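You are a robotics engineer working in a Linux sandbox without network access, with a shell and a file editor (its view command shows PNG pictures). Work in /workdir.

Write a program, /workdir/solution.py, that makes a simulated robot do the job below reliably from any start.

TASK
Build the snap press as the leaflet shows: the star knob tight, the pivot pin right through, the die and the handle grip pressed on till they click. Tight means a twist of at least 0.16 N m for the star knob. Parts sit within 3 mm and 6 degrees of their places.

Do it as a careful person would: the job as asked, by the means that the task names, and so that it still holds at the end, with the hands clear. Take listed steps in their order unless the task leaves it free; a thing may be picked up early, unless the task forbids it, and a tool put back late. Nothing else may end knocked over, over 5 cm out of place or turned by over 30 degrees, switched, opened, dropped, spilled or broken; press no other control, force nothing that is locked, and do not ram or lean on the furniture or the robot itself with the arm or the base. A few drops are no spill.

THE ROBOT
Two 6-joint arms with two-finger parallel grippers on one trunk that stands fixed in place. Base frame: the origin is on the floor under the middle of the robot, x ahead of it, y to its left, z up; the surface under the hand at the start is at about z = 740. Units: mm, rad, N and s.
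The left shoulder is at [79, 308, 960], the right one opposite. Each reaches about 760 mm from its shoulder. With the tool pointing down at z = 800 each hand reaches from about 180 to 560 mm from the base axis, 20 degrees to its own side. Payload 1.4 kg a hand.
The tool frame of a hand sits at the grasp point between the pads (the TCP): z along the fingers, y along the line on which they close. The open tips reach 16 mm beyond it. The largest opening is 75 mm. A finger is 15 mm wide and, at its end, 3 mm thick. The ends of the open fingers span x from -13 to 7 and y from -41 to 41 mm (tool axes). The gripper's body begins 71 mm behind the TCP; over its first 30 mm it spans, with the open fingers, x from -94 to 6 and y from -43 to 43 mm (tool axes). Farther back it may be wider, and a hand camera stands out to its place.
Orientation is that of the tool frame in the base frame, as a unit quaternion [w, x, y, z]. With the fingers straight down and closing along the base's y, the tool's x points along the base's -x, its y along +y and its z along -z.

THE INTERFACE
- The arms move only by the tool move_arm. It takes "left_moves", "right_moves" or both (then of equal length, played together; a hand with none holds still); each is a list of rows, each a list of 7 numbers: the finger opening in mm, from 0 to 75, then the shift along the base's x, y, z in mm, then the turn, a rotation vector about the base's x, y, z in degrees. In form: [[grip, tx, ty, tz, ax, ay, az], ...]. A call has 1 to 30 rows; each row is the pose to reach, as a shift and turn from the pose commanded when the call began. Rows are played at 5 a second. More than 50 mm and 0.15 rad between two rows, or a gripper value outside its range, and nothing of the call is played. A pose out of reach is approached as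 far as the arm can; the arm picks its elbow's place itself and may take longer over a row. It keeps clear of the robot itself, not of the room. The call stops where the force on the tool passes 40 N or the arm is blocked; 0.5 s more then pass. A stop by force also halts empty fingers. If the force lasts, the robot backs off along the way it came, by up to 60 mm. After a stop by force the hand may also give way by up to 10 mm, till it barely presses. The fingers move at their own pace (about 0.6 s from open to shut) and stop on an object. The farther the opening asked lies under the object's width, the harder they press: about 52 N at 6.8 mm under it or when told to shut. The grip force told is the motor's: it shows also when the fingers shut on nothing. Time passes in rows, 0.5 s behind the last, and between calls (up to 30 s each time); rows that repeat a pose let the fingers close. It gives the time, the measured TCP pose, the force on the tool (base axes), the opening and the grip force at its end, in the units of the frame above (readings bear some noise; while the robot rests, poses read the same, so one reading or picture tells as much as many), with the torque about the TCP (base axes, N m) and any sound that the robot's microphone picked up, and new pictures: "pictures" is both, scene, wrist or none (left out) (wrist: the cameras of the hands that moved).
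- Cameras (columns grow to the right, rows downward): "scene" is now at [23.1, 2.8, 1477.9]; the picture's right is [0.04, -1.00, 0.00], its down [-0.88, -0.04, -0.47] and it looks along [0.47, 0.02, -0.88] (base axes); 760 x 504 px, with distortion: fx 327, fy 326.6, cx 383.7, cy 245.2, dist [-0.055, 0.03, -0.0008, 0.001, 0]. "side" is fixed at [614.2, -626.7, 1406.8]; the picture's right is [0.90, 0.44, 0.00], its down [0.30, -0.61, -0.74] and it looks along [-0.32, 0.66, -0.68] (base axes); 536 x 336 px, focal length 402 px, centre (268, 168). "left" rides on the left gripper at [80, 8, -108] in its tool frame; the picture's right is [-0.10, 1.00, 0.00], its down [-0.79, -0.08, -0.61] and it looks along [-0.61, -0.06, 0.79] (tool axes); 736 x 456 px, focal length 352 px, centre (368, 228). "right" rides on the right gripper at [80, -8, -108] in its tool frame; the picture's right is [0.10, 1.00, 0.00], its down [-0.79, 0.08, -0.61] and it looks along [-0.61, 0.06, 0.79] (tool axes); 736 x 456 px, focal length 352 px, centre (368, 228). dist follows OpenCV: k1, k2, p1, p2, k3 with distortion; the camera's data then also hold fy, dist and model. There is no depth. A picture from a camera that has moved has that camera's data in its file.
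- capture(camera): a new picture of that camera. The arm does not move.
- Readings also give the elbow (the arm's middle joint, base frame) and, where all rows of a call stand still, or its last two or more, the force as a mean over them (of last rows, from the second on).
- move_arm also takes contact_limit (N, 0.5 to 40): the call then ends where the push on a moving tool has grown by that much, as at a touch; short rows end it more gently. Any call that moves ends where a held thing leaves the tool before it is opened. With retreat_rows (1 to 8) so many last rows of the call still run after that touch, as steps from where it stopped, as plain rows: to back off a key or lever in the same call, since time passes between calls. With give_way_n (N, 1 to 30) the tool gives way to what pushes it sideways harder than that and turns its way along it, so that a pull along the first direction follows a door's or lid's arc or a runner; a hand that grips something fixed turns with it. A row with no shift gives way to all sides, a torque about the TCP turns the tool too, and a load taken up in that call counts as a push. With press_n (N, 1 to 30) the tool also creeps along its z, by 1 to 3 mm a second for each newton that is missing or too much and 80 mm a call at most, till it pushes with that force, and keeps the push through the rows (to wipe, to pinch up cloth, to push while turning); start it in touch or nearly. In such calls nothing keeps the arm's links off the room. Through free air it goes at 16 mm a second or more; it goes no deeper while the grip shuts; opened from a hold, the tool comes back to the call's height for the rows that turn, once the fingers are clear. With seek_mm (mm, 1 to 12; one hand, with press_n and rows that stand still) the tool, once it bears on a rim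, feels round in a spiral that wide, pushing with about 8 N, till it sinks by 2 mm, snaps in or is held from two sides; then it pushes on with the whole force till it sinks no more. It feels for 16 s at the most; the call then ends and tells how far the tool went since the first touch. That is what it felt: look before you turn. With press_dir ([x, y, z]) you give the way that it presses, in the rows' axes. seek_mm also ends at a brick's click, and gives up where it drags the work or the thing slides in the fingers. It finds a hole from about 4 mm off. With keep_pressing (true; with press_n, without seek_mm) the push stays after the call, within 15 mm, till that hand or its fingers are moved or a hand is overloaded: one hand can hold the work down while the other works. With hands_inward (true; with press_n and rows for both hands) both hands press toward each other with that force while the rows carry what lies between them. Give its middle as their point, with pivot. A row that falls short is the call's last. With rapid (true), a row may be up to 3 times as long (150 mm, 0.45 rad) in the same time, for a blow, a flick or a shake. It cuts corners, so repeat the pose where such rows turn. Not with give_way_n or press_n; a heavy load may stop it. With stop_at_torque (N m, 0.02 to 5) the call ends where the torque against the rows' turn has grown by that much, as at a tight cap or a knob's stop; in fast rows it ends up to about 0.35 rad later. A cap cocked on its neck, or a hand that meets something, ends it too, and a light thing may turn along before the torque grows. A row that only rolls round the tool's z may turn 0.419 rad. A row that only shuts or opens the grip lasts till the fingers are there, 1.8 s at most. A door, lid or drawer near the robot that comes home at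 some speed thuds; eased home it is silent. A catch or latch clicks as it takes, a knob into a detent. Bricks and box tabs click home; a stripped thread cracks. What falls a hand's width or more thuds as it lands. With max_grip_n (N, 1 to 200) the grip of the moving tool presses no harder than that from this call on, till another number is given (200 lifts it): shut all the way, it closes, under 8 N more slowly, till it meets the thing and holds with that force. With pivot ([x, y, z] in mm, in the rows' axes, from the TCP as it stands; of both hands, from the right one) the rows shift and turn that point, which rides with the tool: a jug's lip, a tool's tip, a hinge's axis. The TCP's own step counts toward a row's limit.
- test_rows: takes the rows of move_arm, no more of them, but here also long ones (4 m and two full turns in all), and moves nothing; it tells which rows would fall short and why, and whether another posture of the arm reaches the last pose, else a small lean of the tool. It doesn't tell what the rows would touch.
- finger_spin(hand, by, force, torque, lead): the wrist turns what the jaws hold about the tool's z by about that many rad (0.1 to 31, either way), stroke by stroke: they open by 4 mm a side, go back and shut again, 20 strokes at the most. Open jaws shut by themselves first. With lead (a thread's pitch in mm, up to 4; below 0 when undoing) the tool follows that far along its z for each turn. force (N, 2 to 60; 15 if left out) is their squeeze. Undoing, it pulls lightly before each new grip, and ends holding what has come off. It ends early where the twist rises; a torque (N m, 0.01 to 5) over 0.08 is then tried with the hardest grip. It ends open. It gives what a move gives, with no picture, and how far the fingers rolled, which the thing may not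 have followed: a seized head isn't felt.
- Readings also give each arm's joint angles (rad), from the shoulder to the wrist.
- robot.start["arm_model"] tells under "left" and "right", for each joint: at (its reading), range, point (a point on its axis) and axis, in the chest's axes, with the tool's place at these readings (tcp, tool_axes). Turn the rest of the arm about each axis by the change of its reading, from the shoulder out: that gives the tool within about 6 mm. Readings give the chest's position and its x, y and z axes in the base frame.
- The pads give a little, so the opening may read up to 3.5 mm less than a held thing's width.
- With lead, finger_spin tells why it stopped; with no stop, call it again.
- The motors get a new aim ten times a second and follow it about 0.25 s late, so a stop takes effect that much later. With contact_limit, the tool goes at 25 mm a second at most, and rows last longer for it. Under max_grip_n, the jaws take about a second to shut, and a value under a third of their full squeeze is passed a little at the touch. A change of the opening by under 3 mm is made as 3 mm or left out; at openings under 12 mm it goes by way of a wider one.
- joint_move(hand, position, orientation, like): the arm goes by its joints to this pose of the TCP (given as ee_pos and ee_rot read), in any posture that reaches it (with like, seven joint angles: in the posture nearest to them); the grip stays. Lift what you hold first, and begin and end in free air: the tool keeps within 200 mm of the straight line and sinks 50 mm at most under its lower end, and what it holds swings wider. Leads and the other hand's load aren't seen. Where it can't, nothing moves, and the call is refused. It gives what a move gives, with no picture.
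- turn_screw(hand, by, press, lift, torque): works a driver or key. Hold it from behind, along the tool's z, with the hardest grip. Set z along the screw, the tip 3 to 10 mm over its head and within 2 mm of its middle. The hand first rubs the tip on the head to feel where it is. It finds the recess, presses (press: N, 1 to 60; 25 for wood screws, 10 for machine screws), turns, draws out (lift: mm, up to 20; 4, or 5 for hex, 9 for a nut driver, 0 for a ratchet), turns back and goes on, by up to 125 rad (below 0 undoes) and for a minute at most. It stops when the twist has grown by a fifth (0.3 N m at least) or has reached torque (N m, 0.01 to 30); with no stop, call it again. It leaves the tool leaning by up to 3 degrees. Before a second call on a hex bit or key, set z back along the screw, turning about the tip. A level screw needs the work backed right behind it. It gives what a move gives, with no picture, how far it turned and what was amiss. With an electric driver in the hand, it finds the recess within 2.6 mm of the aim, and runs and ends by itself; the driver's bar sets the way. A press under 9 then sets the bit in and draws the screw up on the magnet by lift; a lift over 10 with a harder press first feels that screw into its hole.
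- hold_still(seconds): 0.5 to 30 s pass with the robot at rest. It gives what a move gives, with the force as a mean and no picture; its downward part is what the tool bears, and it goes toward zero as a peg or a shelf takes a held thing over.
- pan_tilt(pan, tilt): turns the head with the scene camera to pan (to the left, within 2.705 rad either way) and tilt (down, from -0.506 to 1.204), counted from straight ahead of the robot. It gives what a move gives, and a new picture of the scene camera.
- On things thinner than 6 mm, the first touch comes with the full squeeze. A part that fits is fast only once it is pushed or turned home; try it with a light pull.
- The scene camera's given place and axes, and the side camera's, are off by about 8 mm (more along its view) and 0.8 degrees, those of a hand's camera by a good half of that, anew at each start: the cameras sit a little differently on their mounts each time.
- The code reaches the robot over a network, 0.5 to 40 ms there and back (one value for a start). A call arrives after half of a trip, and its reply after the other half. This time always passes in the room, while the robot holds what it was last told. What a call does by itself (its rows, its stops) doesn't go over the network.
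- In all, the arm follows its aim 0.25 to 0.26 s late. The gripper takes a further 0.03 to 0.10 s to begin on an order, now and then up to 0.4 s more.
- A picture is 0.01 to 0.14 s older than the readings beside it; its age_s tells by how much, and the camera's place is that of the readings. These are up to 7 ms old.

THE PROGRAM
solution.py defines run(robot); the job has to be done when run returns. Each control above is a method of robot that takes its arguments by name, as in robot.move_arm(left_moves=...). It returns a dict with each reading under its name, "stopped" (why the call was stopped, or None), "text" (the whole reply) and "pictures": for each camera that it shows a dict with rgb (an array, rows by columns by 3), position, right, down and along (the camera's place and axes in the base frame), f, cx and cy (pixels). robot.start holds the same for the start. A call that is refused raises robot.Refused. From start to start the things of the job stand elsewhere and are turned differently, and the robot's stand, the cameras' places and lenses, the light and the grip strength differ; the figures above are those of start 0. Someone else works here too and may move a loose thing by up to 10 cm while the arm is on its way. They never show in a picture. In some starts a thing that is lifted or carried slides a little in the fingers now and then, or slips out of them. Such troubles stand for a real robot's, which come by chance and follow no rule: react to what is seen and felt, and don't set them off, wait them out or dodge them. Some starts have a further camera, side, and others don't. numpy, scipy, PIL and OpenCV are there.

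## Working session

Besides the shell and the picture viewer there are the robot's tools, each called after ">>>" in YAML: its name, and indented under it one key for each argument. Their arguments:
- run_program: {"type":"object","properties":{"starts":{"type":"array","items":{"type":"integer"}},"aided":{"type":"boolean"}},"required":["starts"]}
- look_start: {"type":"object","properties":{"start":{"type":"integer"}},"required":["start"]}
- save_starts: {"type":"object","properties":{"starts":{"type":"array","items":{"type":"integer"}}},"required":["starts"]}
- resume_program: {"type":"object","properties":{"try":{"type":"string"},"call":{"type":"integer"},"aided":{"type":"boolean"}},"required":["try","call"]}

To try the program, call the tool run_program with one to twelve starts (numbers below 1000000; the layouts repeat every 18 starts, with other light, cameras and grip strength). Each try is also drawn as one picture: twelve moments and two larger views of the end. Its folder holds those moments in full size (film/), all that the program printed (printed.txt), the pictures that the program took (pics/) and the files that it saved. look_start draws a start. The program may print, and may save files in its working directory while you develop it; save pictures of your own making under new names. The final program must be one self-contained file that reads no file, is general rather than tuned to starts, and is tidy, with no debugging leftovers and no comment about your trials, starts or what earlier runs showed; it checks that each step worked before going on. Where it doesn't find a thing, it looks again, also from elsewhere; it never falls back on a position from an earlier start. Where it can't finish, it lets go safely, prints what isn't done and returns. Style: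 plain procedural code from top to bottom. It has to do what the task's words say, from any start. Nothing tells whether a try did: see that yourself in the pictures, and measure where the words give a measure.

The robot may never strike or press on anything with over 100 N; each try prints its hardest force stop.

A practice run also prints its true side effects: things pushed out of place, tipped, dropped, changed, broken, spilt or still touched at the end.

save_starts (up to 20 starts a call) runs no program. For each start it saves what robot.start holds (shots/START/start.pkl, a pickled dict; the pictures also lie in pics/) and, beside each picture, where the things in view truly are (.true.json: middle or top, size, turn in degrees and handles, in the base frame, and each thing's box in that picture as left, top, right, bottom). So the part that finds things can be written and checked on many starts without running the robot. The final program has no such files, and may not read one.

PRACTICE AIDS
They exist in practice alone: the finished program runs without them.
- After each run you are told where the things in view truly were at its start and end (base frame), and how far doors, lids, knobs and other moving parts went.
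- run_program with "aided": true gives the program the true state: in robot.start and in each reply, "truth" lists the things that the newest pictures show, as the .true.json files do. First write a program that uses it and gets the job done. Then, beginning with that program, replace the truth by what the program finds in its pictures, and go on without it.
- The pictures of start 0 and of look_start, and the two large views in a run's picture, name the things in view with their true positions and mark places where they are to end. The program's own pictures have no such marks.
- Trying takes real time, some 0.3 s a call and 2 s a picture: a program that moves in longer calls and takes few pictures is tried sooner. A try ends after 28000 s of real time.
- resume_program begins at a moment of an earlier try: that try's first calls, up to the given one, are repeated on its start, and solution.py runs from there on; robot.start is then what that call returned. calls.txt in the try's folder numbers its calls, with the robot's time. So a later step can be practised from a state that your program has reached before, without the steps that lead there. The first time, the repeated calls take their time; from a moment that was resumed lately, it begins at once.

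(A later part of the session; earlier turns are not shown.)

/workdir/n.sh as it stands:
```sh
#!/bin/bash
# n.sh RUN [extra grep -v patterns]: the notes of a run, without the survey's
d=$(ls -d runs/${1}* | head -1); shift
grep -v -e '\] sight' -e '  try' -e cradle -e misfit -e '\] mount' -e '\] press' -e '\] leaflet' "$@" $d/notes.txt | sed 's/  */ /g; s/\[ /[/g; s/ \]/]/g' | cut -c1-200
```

```bash
cd /workdir && ./n.sh 018 -e anchor; python3 vk.py 018 7,8,9 die
```

```text
[30 0] restored 57 [array([-0., -0., -0., 0., -0., 0.]), array([0., -0., 0., 0., 0., -0.])]
[30 2] plan die left direct score 0.25 start 1.0 goal 0.62 sure 0.4 w 22.0 lean 14.36 best [1. 0.57] [0.64 0.64]
[32 2] last look die k002@60 0.58 36 [-0.21 -0.21 -0.3]
[35 2] at grasp [0.1 -0.3 0.2 0.1 0.1 -0.2] [-0.6 0.4 0.5]
[37 2] hold die k003@66 w 20.3 score 0.47 34 [0.2 -0.1 0.3 0.1 -0.1 -0.] F [0. 0.6 -1.5]
[37 2] insert die 0.66
[38 2] hold die k004@68 w 20.3 score 0.41 33 [-0. 0.1 0.1 -0.1 0. -0.] F [3.5 -2.4 -0.5]
[40 5] watch [-190.28 -177.39 57.61] own [41.86 30.91 179.12] 68
[46 5] measure die k005@79 0.47 [36, 24] [0.49 0.51] by [-0.1 -0.4 1.6 0.8 1.4 -0.3] seat [-0.2 0.2 31.7 1. 1.2 0.]
[49 5] measure die k006@84 0.49 [36, 25] [0.5 0.57] by [-0. 0.1 -0.2 0.4 1.5 -0.2] seat [0.4 -0.6 31.2 0.4 1.4 0.]
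[54 5] measure die k007@91 0.5 [36, 26] [0.5 0.57] by [-0.2 0. 0.4 0.1 0.7 -0.1] seat [-0.1 -0.6 16.4 0.1 0.6 0.]
[54 5] feed [-0.1 -0.6 16.4 0.1 0.6 0.] lag 0.3 f 0.0 F [0.14 0.99 0.7] w 20.2
[55 5] feed [-0.6 0.1 14.5 0.1 0.3 0.] lag 0.41 f 0.0 F [0.56 1.13 1.] w 20.2
[56 5] feed [-0.1 0.8 12.7 0.2 0.3 -0.] lag 0.59 f 0.0 F [-0.09 4.6 -0.4] w 20.2
[57 5] feed [-0.8 0.6 7.7 -0.2 -0. -0.1] lag -2.39 f 0.0 F [0.55 3.25 0.5] w 20.2
[58 5] feed [-0.4 -0.3 6.2 -0.3 -0. -0.1] lag 1.12 f 0.0 F [-0.07 -0.92 0.5] w 20.2
[59 5] feed [-0.3 -0.2 2.8 -0.2 -0.1 -0.1] lag 2.7 f 0.0 F [0.57 -0.7 1.1] w 20.2
[60 5] feed [-0.4 -0.3 2.4 -0.2 -0.3 -0.1] lag 7.34 f 0.54 F [-0.14 0.71 2.] w 20.2
[61 5] feed [-0.2 -0.1 2. -0.2 -0.2 -0.1] lag 11.89 f 2.36 F [-0.63 -0.36 3.9] w 20.2
[62 5] feed [-0.5 -0. 1.3 -0.3 -0.3 -0.2] lag 16.21 f 4.08 F [-0.59 7.07 6.1] w 20.2
[63 5] feed [-0.1 0.4 0.6 -0.1 -0.4 -0.2] lag 20.5 f 5.8 F [-0.52 5.44 8.1] w 20.2
[64 5] feed [-1. 0.2 0.4 -0.1 -0.4 -0.2] lag 25.3 f 7.72 F [-1.55 -2.27 10.1] w 20.2
[65 5] feed [-0.9 0.4 -0. -0.1 -0.4 -0.2] lag 29.94 f 9.57 F [-0.91 -1.21 12.7] w 20.2
[66 5] feed [-2.9 0.3 -0.6 -0.2 -0.4 -0.5] lag 34.33 f 11.33 F [-0.72 2.26 13.8] w 20.2
[67 5] feed [-3. 0. -0.8 -0.1 -0.4 -0.5] lag 39.14 f 13.25 F [-0.21 -0.5 14.9] w 20.2
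[68 5] feed [-2.2 0.5 -1.4 0. -0.3 -0.4] lag 43.52 f 15.01 F [-0.43 2.12 16.2] w 20.2
[69 5] feed [-2.3 0.9 -1.8 0.1 -0.3 -0.5] lag 48.1 f 16.84 F [-1.36 4.17 19.6] w 20.2
[70 5] feed [-2.6 0.7 -2.3 0.1 -0.1 -0.4] lag 52.65 f 18.66 F [-0.78 0.21 20.1] w 20.2
[71 5] feed [-2.9 1.8 -3.1 0.4 -0.1 -0.6] lag 56.83 f 20.33 F [-0.21 -0.07 23.] w 20.2
[72 5] feed [-3.5 2.3 -4.1 0.5 -0. -0.6] lag 60.82 f 21.93 F [-1.21 1.48 25.2] w 20.2
[73 5] feed [-3.3 3.2 -4.8 0.7 -0. -0.5] lag 65.18 f 23.67 F [-0.71 -0.29 26.3] w 20.2
[74 5] feed [-3.1 3.7 -6. 1. 0. -0.6] lag 68.97 f 25.19 F [-0.78 1.76 28.1] w 20.2
[75 5] feed [-3.4 4.8 -9.4 1.3 0.1 -0.6] lag 70.5 f 25.8 F [-1.7 -0.29 28.3] w 20.2
[76 5] feed [-3.3 5.6 -10.2 1.4 0.1 -0.6] lag 74.71 f 27.49 F [-0.49 -1.06 30.6] w 20.2
[77 5] feed [-3.9 5.8 -11.1 1.7 0.2 -0.6] lag 78.83 f 29.13 F [-0.02 4.1 32.4] w 20.2
[79 5] eased [0.7 0.2 3. -0.3 -1.3 -0.3] [-0.45 7.07 0.6]
[79 5] measure die k008@118 0.54 [37, 13] [0.59 0.54] by [-1.5 -0.1 0.4 0. 0.2 -0.2] seat [-0.9 0.1 3.3 -0.2 -1. 0.]
[82 5] measure die k009@123 0.6 [36, 29] [0.77 0.48] by [0.7 -0. -3.5 0.2 -0.1 -0.1] seat [-0.1 0. -0.2 0. -1.1 0.]
[82 5] push die left 0.99 6.0
[88 6] feed [0.9 -0. 5.2 0.1 -0.3 -0.1] lag 3.27 f 0.0 F [0.6 -1.1 1.] w 0.0
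[89 6] feed [-0. -0. 2.2 0. 0.2 -0.] lag 2.2 f 0.0 F [4.3 -1.5 0.2] w 0.0
[90 6] feed [-0.2 -0.1 1.8 0. 0.2 -0.1] lag 3.84 f 0.0 F [-2.5 0.3 1.9] w 0.0
[91 6] feed [0.3 -0.1 1.8 -0. 0.1 -0.] lag 5.83 f 0.0 F [-0.7 -0.5 2.6] w 0.0
[92 6] feed [0.1 -0.9 1.7 -0.2 -0.3 0.] lag 7.75 f 0.7 F [6.2 -2.5 2.3] w 0.0
[93 6] feed [0. -0.2 0.6 -0.5 -0.2 0.] lag 11.69 f 2.27 F [-0.1 -1.2 4.6] w 0.0
[94 6] feed [-0. 0.2 0.3 -0.5 -0.2 0.1] lag 16.3 f 4.12 F [-5.1 2.7 6.3] w 0.0
[95 6] feed [0.2 0.3 -0.1 -0.4 -0.2 0.1] lag 20.94 f 5.98 F [0.4 -0.8 7.8] w 0.0
[96 6] feed [-0.5 0.2 -1.1 -0.3 -0.3 0.] lag 24.89 f 7.56 F [-5.1 3.5 8.9] w 0.0
[97 6] feed [0.4 0.9 -1.1 -0.4 -0.4 0.2] lag 29.9 f 9.56 F [3.2 -0.7 11.5] w 0.0
[98 6] feed [-1. 0.4 -2.1 -0.3 -0.1 0.1] lag 33.91 f 11.16 F [-4.2 3.3 13.5] w 0.0
[99 6] TEXT ['heard: snap'] {}
[99 6] feed [-0.6 1.4 -2.8 -0.4 -0. 0.2] lag 38.25 f 12.9 F [0.9 -0.1 15.5] w 0.0
[100 6] feed [-1.9 0.7 -3.5 -0.3 0. 0.1] lag 42.58 f 14.63 F [-4.6 2.3 16.5] w 0.0
[101 6] feed [-1.7 1. -3.6 -0.3 0.1 0.1] lag 47.49 f 16.6 F [-3.5 2.6 17.9] w 0.0
[102 6] feed [-1.7 0.8 -3.8 -0.3 0.1 0.] lag 52.28 f 18.51 F [1.1 0.8 21.1] w 0.0
[103 6] feed [-2.9 1.6 -5.4 -0.1 0.3 0.1] lag 55.68 f 19.87 F [0.9 -0.9 22.3] w 0.0
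[104 6] feed [-2.5 1.1 -4.8 -0.2 0.1 0.1] lag 61.21 f 22.08 F [-2.4 1.1 23.8] w 0.0
[105 6] feed [-3.8 2.9 -6.6 -0. 0.5 0.1] lag 64.44 f 23.38 F [-1.3 0.6 25.1] w 0.0
[106 6] feed [-4.5 3. -7.7 0.1 0.7 0.] lag 68.34 f 24.93 F [-0.9 0.5 26.1] w 0.0
[107 6] feed [-5.7 3.8 -11.5 0.3 1.1 0.1] lag 69.5 f 25.4 F [-3.2 0.4 27.1] w 0.0
[108 6] feed [-5.9 3.6 -11.9 0.3 1. 0.] lag 74.17 f 27.27 F [-2.4 0.8 28.8] w 0.0
[109 6] feed [-5.6 3.8 -12.4 0.3 0.9 0.1] lag 78.68 f 29.07 F [-0.2 1. 31.5] w 0.0
[111 6] eased [-1.2 0.4 1.9 -0.6 0.2 0.4] [-5.4 3.1 -0.5]
[112 6] plan head right direct score 0.96 start 1.0 goal 1.0 sure 0.96 w 38.0 lean 42.71 best [0.71 1.] [1. 1.]
[115 6] last look head k010@157 0.36 211 [0.27 0.43 -0.07]
[126 6] at grasp [-0.7 0.2 -0.5 0.1 0.2 -0.1] [-1.5 0. 0.4]
[128 7] hold head k011@171 w 37.8 score 0.3 229 [-0.2 -0.1 -1.8 0.3 -1.9 0.1] F [6.7 -0. -5.3]
[128 7] insert head 1.0
[129 7] hold head k012@173 w 37.8 score 0.42 248 [0.9 0.1 1. -0.3 1.3 -0.] F [-6. -2.8 -5.1]
[131 8] watch [-160.59 113.27 113.84] own [6.69 -84.67 84.53] 567
[135 8] measure head k013@182 0.45 [244, 207] [0.41 0.5] by [0.3 0.9 -0.6 -0.2 0.1 0.5] seat [0.4 1.4 48.3 -0.1 0.1 0.5]
[138 8] measure head k014@187 0.49 [246, 218] [0.4 0.6] by [0.1 0.5 1.1 -0.1 -0.1 -0.4] seat [-0.3 0.8 34.1 0. -0.1 -0.5]
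[138 8] feed [-0.3 0.8 34.1 0. -0.1 -0.5] lag -2.79 f 0.0 F [-0.5 0. -4.6] w 37.8
[139 8] feed [-1.2 0.1 32.9 -0.1 0. -0.3] lag -1.92 f 0.0 F [-1.7 -0.9 -5.5] w 37.8
[140 8] feed [-0.3 -0.3 32.7 -0.1 -0.1 -0.4] lag -0.13 f 0.0 F [-0.2 -0.3 -3.4] w 37.8
[141 8] feed [0.3 0.1 32.2 0. -0.3 0.3] lag 1.35 f 0.0 F [-2.2 -0.8 -3.7] w 37.8
[142 8] feed [-0.2 -0.1 31.1 -0. -0. 0.1] lag 2.26 f 0.0 F [-1.6 0.6 -4.] w 37.8
[143 8] feed [0.6 0.4 29.9 0. -0.1 0.1] lag 3.04 f 0.0 F [4. 1.1 -3.1] w 37.8
[144 8] feed [1.4 0.5 28.2 0.1 -0.3 0.1] lag 3.36 f 0.0 F [0.6 -0.1 -2.1] w 37.8
[145 8] feed [0. 0.1 24.7 0.1 -0.1 0.] lag 1.81 f 0.0 F [0.9 0.5 -4.] w 37.8
[146 8] feed [-0.2 0.1 20.8 0.1 -0.3 0.] lag 2.96 f 0.0 F [1.1 -0. -3.6] w 37.8
[147 8] feed [0.5 0.3 17. 0.2 -0.4 0.] lag 4.11 f 0.0 F [5.2 0.8 -3.2] w 37.8
[148 8] feed [0.3 -0.2 11.5 0. -0.3 -0.] lag 3.62 f 0.0 F [-0.1 1. -3.9] w 37.8
[149 8] feed [0.3 0.1 6.9 0. -0.2 -0.1] lag 4.05 f 0.0 F [-6.1 -2.9 -3.3] w 37.8
[150 8] feed [0.4 -0.3 1.4 0.1 -0.1 -0.1] lag 3.54 f 0.0 F [1.7 0.1 -3.1] w 37.8
[151 8] feed [0.5 -0.1 -0.3 0.1 -0.1 -0.1] lag 6.86 f 0.34 F [-0.5 -0.4 -1.3] w 37.8
[152 8] feed [0.4 0.1 -0.6 0.3 -0.3 -0.3] lag 11.5 f 2.2 F [2. 0.5 1.3] w 37.8
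[153 8] feed [0.1 -0.1 -1.3 0.4 -0.2 -0.3] lag 15.81 f 3.92 F [-2.6 -1.1 2.3] w 37.8
[154 8] feed [-0.1 0.1 -1.7 0.4 -0.1 -0.4] lag 20.42 f 5.77 F [-0.4 -1. 3.7] w 37.8
[155 8] feed [-0.9 1.1 -2.4 0.5 0. -0.2] lag 24.75 f 7.5 F [-5.3 -2.9 4.] w 37.8
[157 8] eased [-0.2 0.8 1.3 0.4 0.2 -0.2] [-1.3 -0.9 -4.]
[157 8] measure head k015@208 0.46 [215, 157] [0.39 0.57] by [0.5 -0.7 0.7 -0.6 -0.1 -0.1] seat [0.3 0. 2. -0.1 0.1 -0.3]
[160 8] measure head k016@213 0.53 [196, 211] [0.47 0.6] by [-0.5 0.1 -0.8 -1.4 -0.2 0.2] seat [-0.2 0.1 1.1 -1.5 -0.1 -0.2]
[160 10] plan knob right direct score 0.99 start 1.0 goal 1.0 sure 0.99 w 31.0 lean 21.97 best [1. 1.] [0.49 1.]
[164 10] last look knob k017@218 0.64 97 [-0.39 1.01 0.77]
[172 10] at grasp [-0.3 -0.7 0.6 0.1 0.2 -0.1] [-1.3 -0.9 -0.1]
[174 10] hold knob k018@229 w 31.4 score 0.67 116 [0.4 -0.1 -1.3 -0.2 0.1 0.] F [-0.9 -1.3 -2.]
[174 10] insert knob 0.84
[175 10] hold knob k019@231 w 31.4 score 0.62 119 [0.3 -0.1 -0.5 -0. -0. -0.2] F [-0.1 0.2 -0.5]
[177 14] watch [-136.12 -58.68 -74.08] own [-53.13 -103.51 123.23] 705
[178 14] measure knob k020@237 0.62 [118, 86] [0.64 0.62] by [1.2 0.2 -0.4 0.3 -0.4 0.3] seat [1.3 -0.1 35.5 0.3 -0.4 0.]
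[179 14] measure knob k021@240 0.59 [115, 84] [0.63 0.56] by [-0. -0. -1.1 -0.1 0. -0.6] seat [0.4 0.4 19.5 0.2 0.2 -0.]
[179 14] feed [0.4 0.4 19.5 0.2 0.2 0.] lag 2.31 f 0.0 F [-0.79 0.35 -0.6] w 31.4
[180 14] feed [1.5 -0.2 17.8 0.1 -0.1 0.] lag 2.58 f 0.0 F [3.16 -2.43 0.4] w 31.4
[181 14] feed [-0. 0.3 14.4 0.2 0.2 -0.] lag 1.19 f 0.0 F [0.48 -1.22 2.3] w 31.4
[182 14] feed [-0.6 -0.1 11.1 -0.1 0.2 -0.1] lag -0.11 f 0.0 F [2.84 -0.89 -0.2] w 31.4
[183 14] feed [-0.5 -0.1 7.3 -0.1 0.1 -0.2] lag 1.16 f 0.0 F [-0.32 -0.65 0.6] w 31.4
[184 14] feed [-0.3 -0.2 7.1 -0.1 0. -0.2] lag 5.92 f 0.0 F [0.73 -0.85 4.5] w 31.4
[185 14] feed [-0.2 -0.2 6.7 -0.3 -0.2 -0.2] lag 10.47 f 1.79 F [1.14 -2.34 6.] w 31.4
[186 14] feed [-0.2 0.3 6.2 -0.3 -0.5 -0.1] lag 15.06 f 3.63 F [0.12 -1.78 6.8] w 31.4
[188 14] eased [-0.3 0.2 7.9 0. -0.1 -0.1] [-4.66 3.99 -5.1]
[188 14] measure knob k022@251 0.58 [120, 56] [0.61 0.56] by [-0.4 -0.2 -0.5 0.3 0.3 -0.6] seat [-0.7 -0. 7.4 0.3 0.2 0.]
```

View /workdir/v/a.png

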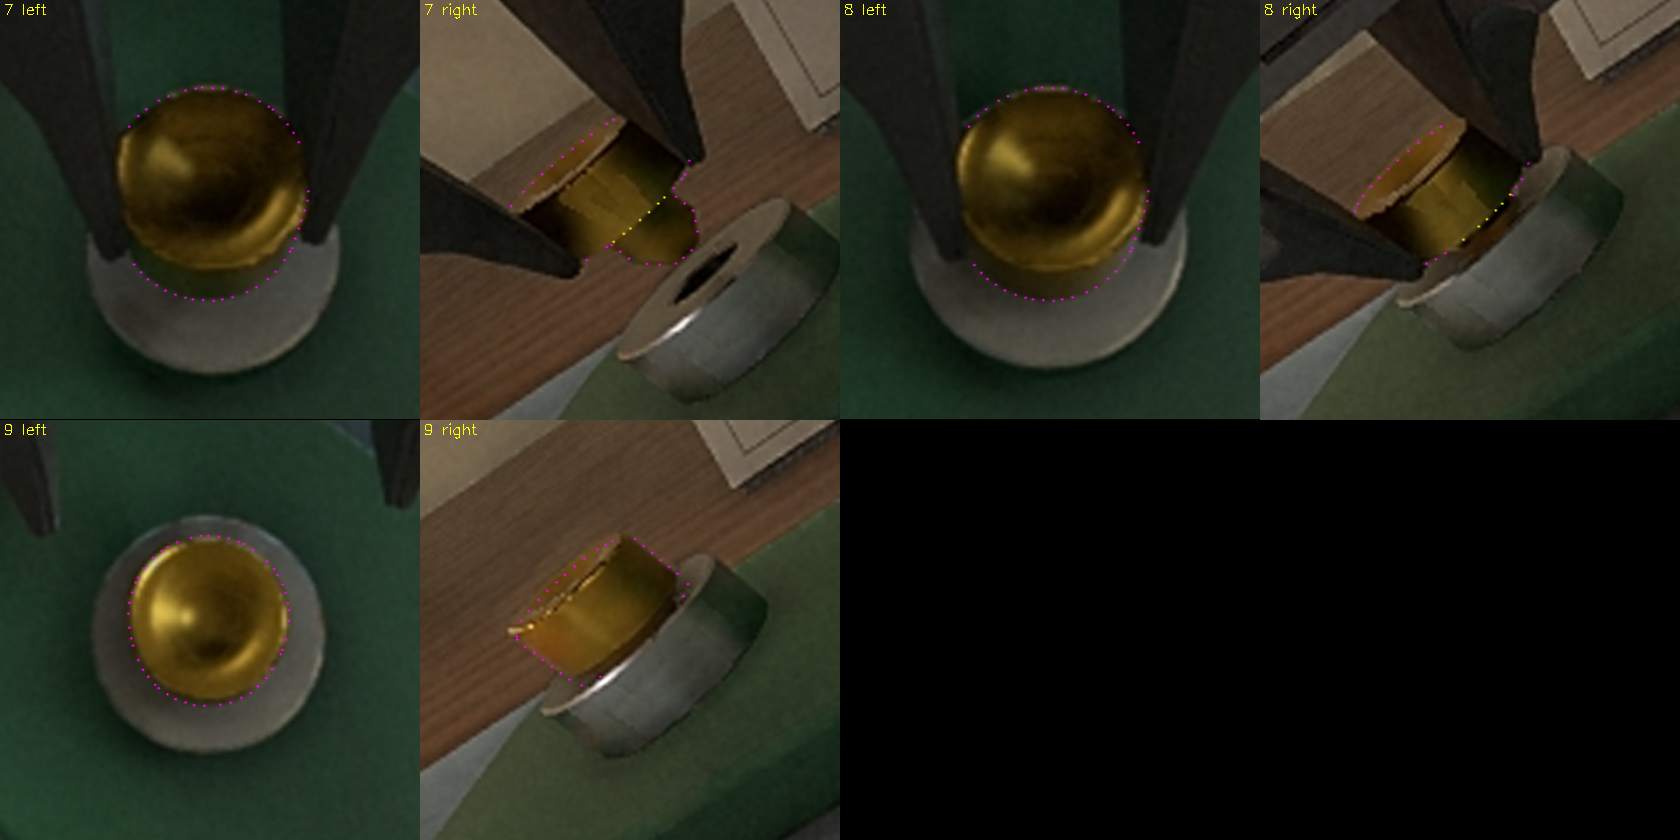

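```bash
cd /workdir; ls; wc -l src/*.py body.py; cat build.sh; cat body.py
```

```text
body.py
build.sh
dbg.py
dev.py
f_base.py
f_crad.py
f_fing.py
f_head.py
f_kin.py
f_kin2.py
f_kin3.py
f_leaf.py
f_press.py
f_small.py
kin.py
lib0.py
mont.py
n.sh
pics
runs
sf.py
shapefit.py
shots
solution.py
src
start0
states
summ.py
t1.py
t10.py
t11.py
t12.py
t13.py
t14.py
t15.py
t16.py
t17.py
t18.py
t19.py
t2.py
t3.py
t4.py
t5.py
t6.py
t7.py
t8.py
t9.py
v
vcore.py
vk.py
  138 src/a_poses.py
  205 src/b_shapes.py
  183 src/c_vision.py
  114 src/d_arm.py
  140 src/e_plan.py
  133 src/f_move.py
  128 src/g_calib.py
  207 src/h_find.py
  263 src/i_parts.py
  141 src/j_grasp.py
   94 src/k_hold.py
  186 src/l_insert.py
   43 src/y_debug.py
   41 body.py
 2016 total
#!/bin/bash
cat src/[a-y]_*.py ${1:-src/z_run.py} > solution.py

def start_up(robot):
    set_up(Counting(robot))
    state['fixtures']['unseen'] = block(200, 2000, -2000, 2000, 0, 140), np.eye(4)
    for arm in state['arms'].values():
        park(arm)
    scene = find_press()
    state['fixtures']['unseen'] = block(-300, 2000, -2000, 2000, 0, 125), np.eye(4)
    state['things']['leaflet'] = find_leaflet([scene])
    views = [scene] + survey()
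    del state['fixtures']['unseen']
    for name in PARTS:
        found = search(name, views)
        state['things'][name] = found['T']
        note(name, found['worth'], middle_of(name, found['T']))
    keep('survey', views)

def fetch(name):
    for _ in range(4):
        arm, G, width, T, place = plan_carry(name)
        pick(arm, name, G, width, T)
        if place is None:
            return arm
        put_down(arm, place)

def both(arm):
    return [take_view(arm), take_view(partner_of(arm))]

def run(robot):
    restore(robot, '017', 1)
    for name, most in (('die', 28), ('head', 6), ('knob', 3)):
        arm = fetch(name)
        insert(arm, name, most)
        clicked = 'click' in state['heard']
        T = measure(name, both(arm), state['things'][name])['T']
        if name == 'knob':
            break
        let_go(arm)
        state['things'][name] = measure(name, both(arm), T)['T']
        if name == 'die' and not clicked:
            push_home(name, 28)
```

```bash
cd /workdir; cat src/a_poses.py src/b_shapes.py
```

```text
"""Builds the snap press with two arms and their hand cameras.

Order of work: find the press, calibrate each arm against it, survey the table,
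then fit die, head, knob, spring, ram, lever, pin and grip, checking each one.
Poses are 4 x 4 matrices in mm. The work frame belongs to the press: its origin
lies on the board under the base, z points up and y from the column to the anvil.
"""
import functools
import math

import cv2
import numpy as np
from scipy.sparse.csgraph import dijkstra
from scipy.spatial import ConvexHull
from scipy.spatial.transform import Rotation

DEG = math.pi / 180
UP = np.array([0., 0., 1.])
rng = np.random.default_rng(0)
state = {}


# ------------------------------------------------------------------ poses

def pose(R=None, p=(0, 0, 0)):
    T = np.eye(4)
    if R is not None:
        T[:3, :3] = R
    T[:3, 3] = p
    return T


def shift(x, y, z):
    return pose(None, (x, y, z))


def spin(axis, angle):
    """Turns about x, y or z (axis 0, 1 or 2), one for each angle given."""
    angle = np.asarray(angle, float)
    T = np.tile(np.eye(4), angle.shape + (1, 1))
    i, j = (axis + 1) % 3, (axis + 2) % 3
    T[..., i, i] = T[..., j, j] = np.cos(angle)
    T[..., j, i] = np.sin(angle)
    T[..., i, j] = -np.sin(angle)
    return T


def rx(degrees):
    return spin(0, np.radians(degrees))


def ry(degrees):
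    return spin(1, np.radians(degrees))


def rz(degrees):
    return spin(2, np.radians(degrees))


def rotation(vector):
    return cv2.Rodrigues(np.asarray(vector, float).reshape(3))[0]


def rotvec(R):
    return Rotation.from_matrix(R).as_rotvec()


def inv(T):
    out = np.zeros_like(T)
    out[..., :3, :3] = np.swapaxes(T[..., :3, :3], -1, -2)
    out[..., :3, 3] = -(out[..., :3, :3] @ T[..., :3, 3:])[..., 0]
    out[..., 3, 3] = 1
    return out


def apply(T, X):
    return np.asarray(X, float) @ T[:3, :3].T + T[:3, 3]


def placed(poses, points):
    """Points carried by each of several poses."""
    return points @ np.swapaxes(poses[..., :3, :3], -1, -2) + poses[..., None, :3, 3]


def step(d):
    """The pose of a six-vector: a shift and a rotation vector."""
    return pose(rotation(d[3:]), d[:3])


def gap(A, B):
    """The six-vector that leads from pose A to pose B, in A's axes."""
    D = inv(A) @ B
    return np.r_[D[:3, 3], rotvec(D[:3, :3])]


def adjoint(T):
    """Carries a small step made in frame T over to the frame in which T is given."""
    A = np.zeros((6, 6))
    A[:3, :3] = A[3:, 3:] = T[:3, :3]
    A[:3, 3:] = np.cross(T[:3, 3], T[:3, :3].T).T
    return A


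def spread(mm, degrees):
    """A pose covariance from standard deviations, one or three of each kind."""
    return np.diag(np.r_[np.broadcast_to(mm, 3), np.radians(np.broadcast_to(degrees, 3))] ** 2)


def norm(v):
    return np.linalg.norm(v, axis=-1)


def unit(v):
    v = np.asarray(v, float)
    return v / np.maximum(norm(v), 1e-9)[..., None]


def angle_between(a, b):
    return np.degrees(np.arccos(np.clip(np.sum(unit(a) * unit(b), -1), -1, 1)))


def swing(a, b):
    """The shortest turn that takes direction a to direction b."""
    return pose(rotation(unit(np.cross(a, b)) * angle_between(a, b) * DEG))


def about(point, turn):
    """A turn made about a point."""
    return pose(None, point) @ turn @ pose(None, -np.asarray(point, float))


def ramp(x, low, high):
    return np.clip((x - low) / (high - low), 0, 1)


def grid(*axes):
    """Every combination of the given values, as one flat array for each axis."""
    return [a.ravel() for a in np.meshgrid(*axes, indexing='ij')]


# ------------------------------------------------------------------ shapes of the things

PAINTS = ['any', 'green', 'steel', 'brass', 'black', 'red', 'board', 'wood', 'hole', 'finger', 'paper', 'coil', 'none']
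SMOOTH, CREASE, DRAWN = range(3)


def ring(r, z, x=0, y=0, n=24):
    a = np.arange(n) * 2 * np.pi / n
    r = r * (1 + (1 - math.cos(math.pi / n)) * 2 / 3)
    return np.c_[x + r * np.cos(a), y + r * np.sin(a), np.full(n, float(z))]


def lathe(profile, x=0, y=0):
    return np.vstack([ring(r, z, x, y) for r, z in profile])


def oblong(x0, x1, y0, y1, z, r=0):
    corners = np.array([[x1 - r, y1 - r], [x0 + r, y1 - r], [x0 + r, y0 + r], [x1 - r, y0 + r]], float)
    a = np.radians(np.arange(4)[:, None] * 90 + ([0, 30, 60, 90] if r else [0]))
    xy = (corners[:, None] + r * np.stack([np.cos(a), np.sin(a)], -1)).reshape(-1, 2)
    return np.c_[xy, np.full(len(xy), float(z))]


def slab(x0, x1, y0, y1, z0, z1, r=0, top=0, foot=0):
    """A block with upright edges of radius r, and rounded at its top and foot."""
    def layer(inset, z):
        return oblong(x0 + inset, x1 - inset, y0 + inset, y1 - inset, z, max(r - inset, .2) if r else 0)
    low = [layer(foot, z0), layer(.3 * foot, z0 + .3 * foot), layer(0, z0 + foot)] if foot else [layer(0, z0)]
    high = [layer(0, z1 - top), layer(.3 * top, z1 - .3 * top), layer(top, z1)] if top else [layer(0, z1)]
    return np.vstack(low + high)


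def solid(points, paint, creases=False):
    """A convex body; only its outline is looked for unless its creases show, too."""
    return dict(V=np.asarray(points, float), paint=paint, creases=creases)


def loop(points, normal, paint):
    """A closed line drawn on a face, with the given paint inside it."""
    return dict(V=np.asarray(points, float), paint=paint, normal=np.asarray(normal, float))


def loop_edges(item):
    P, normal = item['V'], item['normal']
    ends = np.c_[np.arange(len(P)), np.roll(np.arange(len(P)), -1)]
    outward = unit(np.cross(P[ends[:, 1]] - P, normal))
    outward *= np.sign(np.sum(outward * (P - P.mean(0))))
    return ends, np.stack([np.tile(normal, (len(P), 1)), outward], 1), np.full(len(P), DRAWN)


def hull_edges(hull, creases):
    normals = hull.equations[:, :3]
    face, corner = np.nonzero(hull.neighbors > np.arange(len(normals))[:, None])
    pair = np.stack([normals[face], normals[hull.neighbors[face, corner]]], 1)
    cosine = np.sum(pair[:, 0] * pair[:, 1], 1)
    ends = np.c_[hull.simplices[face, (corner + 1) % 3], hull.simplices[face, (corner + 2) % 3]]
    real = cosine < .99995
    return ends[real], pair[real], np.where((cosine[real] < .8) & creases, CREASE, SMOOTH)


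def body(hull, paint):
    """What is needed of a convex solid for hiding and for bumping: planes and a rounded box."""
    P = hull.points[hull.vertices]
    middle, half = (P.max(0) + P.min(0)) / 2, np.ptp(P, axis=0) / 2
    orders = np.array([[0, 1, 2], [1, 2, 0], [2, 0, 1]])
    corners = (half[orders[:, :2]].sum(1) - np.abs(P - middle)[:, orders[:, :2]].sum(2).max(0)) / (2 - math.sqrt(2))
    order = orders[corners.argmax()]
    return dict(V=P, planes=np.unique(hull.equations.round(4), axis=0), paint=paint, middle=middle, order=order,
                radius=norm(P - middle).max(), half=half[order], corner=min(corners.max(), *half[order[:2]]))


def build(*items):
    """A model: the edges of solids and loops, the solids themselves, and points all over them."""
    edges, solids, skin, first = [], [], [], 0
    for item in items:
        paint = PAINTS.index(item['paint'])
        if 'normal' in item:
            (ends, normals, kind), owner = loop_edges(item), -1
        else:
            hull = ConvexHull(item['V'])
            (ends, normals, kind), owner = hull_edges(hull, item['creases']), len(solids)
            solids.append(body(hull, paint))
            skin += [item['V'][ends[:, 0]] * t + item['V'][ends[:, 1]] * (1 - t) for t in np.linspace(0, 1, 12)]
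        edges.append((item['V'], ends + first, normals, kind, np.full(len(ends), owner), np.full(len(ends), paint)))
        first += len(item['V'])
    model = dict(zip(('V', 'ends', 'normals', 'kind', 'owner', 'paint'), map(np.concatenate, zip(*edges))))
    skin = np.vstack(skin)
    model['skin'] = skin[np.unique((skin / 11).round(), axis=0, return_index=True)[1]]
    model['solids'] = solids
    model['middle'] = (model['V'].max(0) + model['V'].min(0)) / 2
    return model


ACROSS = ry(90) @ rz(90)      # takes x, y, z to y, z, x
LENGTHWISE = rx(-90)          # takes z to y
BOARD = (-190, 90, -330, 330)
TABLE_Z = -9


def base_items():
    post = np.vstack([oblong(-w, w, -60 - w, w - 60, z) for w, z in ((11, 85), (11, 110), (9.15, 113.2))])
    return [solid(slab(-42, 42, -100, 105, 0, 16.2, 13.7, 3.8, 3.2), 'green'),
            solid(slab(-19, 19, -79, -41, 12, 85, 3.8, 3.6), 'green'),
            solid(post, 'steel', True),
            solid(lathe([(3.9, 113.2), (3.9, 128.5), (2.6, 130)], 0, -60), 'steel'),
            solid(lathe([(17, 16.2), (17, 29.3)], 0, 40), 'steel', True),
            loop(ring(5.9, 29.3, 0, 40), UP, 'hole'),
            loop(apply(ACROSS, oblong(-75.2, -44.8, 45.3, 64, -19)), (-1, 0, 0), 'any')]


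def board_items():
    """The board that the press stands on, with its holders and cradles."""
    rim = oblong(*BOARD, 0)
    rim = np.vstack([np.linspace(rim[k], rim[(k + 1) % 4], 12, endpoint=False) for k in range(4)])
    blocks = [(13.4, 46.6, 183.4, 216.6, 0, 30), (-144.6, -115.4, 255.4, 284.6, 0, 16), (-64.6, -35.4, 185, 255, 0, 12),
              (-65.5, -44.5, -285, -245, 0, 14), (-61.5, -48.5, -295, -235, 0, 8),
              (-141.8, -118.2, -287.3, -272.7, 0, 16), (-158.5, -147.5, -284, -276, 0, 10.5)]
    return [loop(rim, UP, 'board'), *[solid(slab(*size), 'wood') for size in blocks],
            loop(oblong(21.2, 38.8, 191.2, 208.8, 30), UP, 'hole'),
            loop(oblong(-136.8, -123.2, 263.2, 276.8, 16), UP, 'hole')]


def head_model():
    items = [solid(slab(-19, 19, -22, 120, 0, 30, 6.4, 1.2), 'green'),
             solid(slab(-7.7, 7.7, 48, 76, 28, 61), 'green', True),
             solid(lathe([(10.4, 30), (10.4, 34)], 0, 100), 'steel'),
             loop(ring(8.4, 34, 0, 100), UP, 'hole'),
             loop(ring(8.4, 0, 0, 100), -UP, 'hole'),
             loop(oblong(-11.4, 11.4, -11.4, 11.4, 30), UP, 'hole'),
             loop(oblong(-11.4, 11.4, -11.4, 11.4, 0), -UP, 'hole')]
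    for s in (-1, 1):
        items += [solid(slab(*sorted((6.75 * s, 15 * s)), 48, 76, 28, 87, 1.5, 1.2), 'green'),
                  loop(apply(ACROSS, ring(4.1, 15 * s, 62, 73)), (s, 0, 0), 'hole'),
                  loop(apply(ACROSS, ring(4.1, 6.75 * s, 62, 73)), (-s, 0, 0), 'hole')]
    return build(*items)


def knob_model():
    a = np.radians((np.arange(6)[:, None] * 60 + [-7, 7]).ravel())
    lobes = [np.c_[r * np.cos(a), r * np.sin(a), np.full(12, z)] for r, z in ((16, 6), (17, 8), (17, 20), (15.6, 23))]
    return build(solid(np.vstack(lobes), 'black'), solid(lathe([(13.2, 0), (13.2, 6)]), 'steel'),
                 loop(ring(7, 23), UP, 'any'), loop(ring(4, 23), UP, 'hole'), loop(ring(4, 0), -UP, 'hole'))


def lever_model():
    return build(
        solid(apply(ACROSS, slab(-13.6, 58.5, -12, 12, -5.7, 5.7, 4)), 'black'),
        solid(apply(LENGTHWISE, lathe([(5.4, 58.5), (5.4, 70.6)])), 'steel'),
        solid(apply(LENGTHWISE, lathe([(9, 70.6), (9, 75.6)])), 'steel'),
        solid(apply(LENGTHWISE, lathe([(5.45, 75.6), (5.45, 116.4), (3.7, 120.4)])), 'steel'),
        *[loop(apply(ACROSS, ring(4.15, 5.7 * s)), (s, 0, 0), 'any') for s in (-1, 1)])


def turned_model(paint, *profiles, loops=()):
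    return build(*[solid(lathe(profile), paint) for profile in profiles], *loops)


# A finger in sections: z, front and back x, and outer and inner y beyond the pad's face.
FINGER = np.array([[13.8, 5, -5.5, 2.3, 0], [5, 4.4, -14, 4.8, 0], [-6, 4, -24, 6.6, 0], [-20, 5, -36, 10.5, 1],
                   [-38, 5, -55, 18.2, 2.7], [-52, 4, -90, 25, 3]])


@functools.lru_cache(None)
def fingers(opening):
    items = [solid(slab(-94, 4, -70, 70, -110, -62), 'none')]
    for s in (-1, 1):
        cuts = [[[front, inner, z], [front, outer, z], [back, inner + min(3, .8 * outer), z], [back, inner, z]]
                for z, front, back, outer, inner in FINGER]
        cuts = (np.array(cuts) + [0, opening / 2, 0]) * [1, s, 1]
        items += [solid(np.vstack(cuts[k:k + 2]), 'finger') for k in range(len(cuts) - 1)]
    return build(*items)


# Each part goes on along its own -z.
MODELS = {
    'base': build(*base_items()),
    'press': build(*base_items(), *board_items()),
    'leaflet': build(solid(slab(1, 170, -210, 210, 0, 304), 'none'),
                     loop(apply(ACROSS, oblong(-210, 210, 0, 304, 0)), (-1, 0, 0), 'paper')),
    'die': turned_model('brass', [(2.8, 0), (5.6, 4.4), (5.6, 11)], [(11, 11), (11, 23), (10, 24)]),
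    'head': head_model(),
    'knob': knob_model(),
    'spring': turned_model('coil', [(13, 0), (14, 1.2), (14, 18.8), (13, 20)]),
    'ram': turned_model('steel', [(5.8, 0), (8.1, 4.5), (8.1, 80)], [(14.5, 80), (14.5, 89), (13.5, 90)]),
    'lever': lever_model(),
    'pin': turned_model('brass', [(1.8, 0), (3.7, 3.5), (3.7, 36.5)], [(7.5, 36.5), (7.5, 49.2), (6.7, 50)]),
    'grip': turned_model('red', [(11.5, 0), (11.5, 6), (11, 12)], [(11, 12), (11.5, 50), (11.5, 92), (7.7, 100)],
                         loops=[loop(ring(5.4, 0), -UP, 'hole')]),
}
WEIGHT = {'head': .42, 'ram': .12, 'lever': .1}
BALANCE = {'head': np.array([0., 53, 24]), 'ram': np.array([0., 0, 52]), 'lever': np.array([0., 40, 0])}

# A part's main paint, whether it is round about its z, how it can rest, and where its cradle holds it.
PARTS = {
    'head': dict(paint='green', round=False, rests=[ry(0), ry(90), ry(-90)]),
    'grip': dict(paint='red', round=True, rests=[ry(90), ry(0)], cradle=shift(-50, 170, 17) @ LENGTHWISE),
    'lever': dict(paint='black', round=False, rests=[rx(2.5) @ ry(90), rx(2.5) @ ry(-90), ry(0)], cradle=shift(-55, -290.5, 20)),
    'pin': dict(paint='brass', round=True, rests=[ry(83.5), ry(180)], cradle=shift(-110, -280, 17.5) @ ry(-90)),
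    'die': dict(paint='brass', round=True, rests=[ry(0), ry(56), ry(90), ry(180)]),
    'ram': dict(paint='steel', round=True, rests=[ry(0), ry(85.2), ry(180)]),
    'spring': dict(paint='coil', round=True, rests=[ry(0), ry(90)]),
    'knob': dict(paint='black', round=True, rests=[ry(0), rz(30), ry(90), ry(90) @ rz(30), ry(180)]),
}
```

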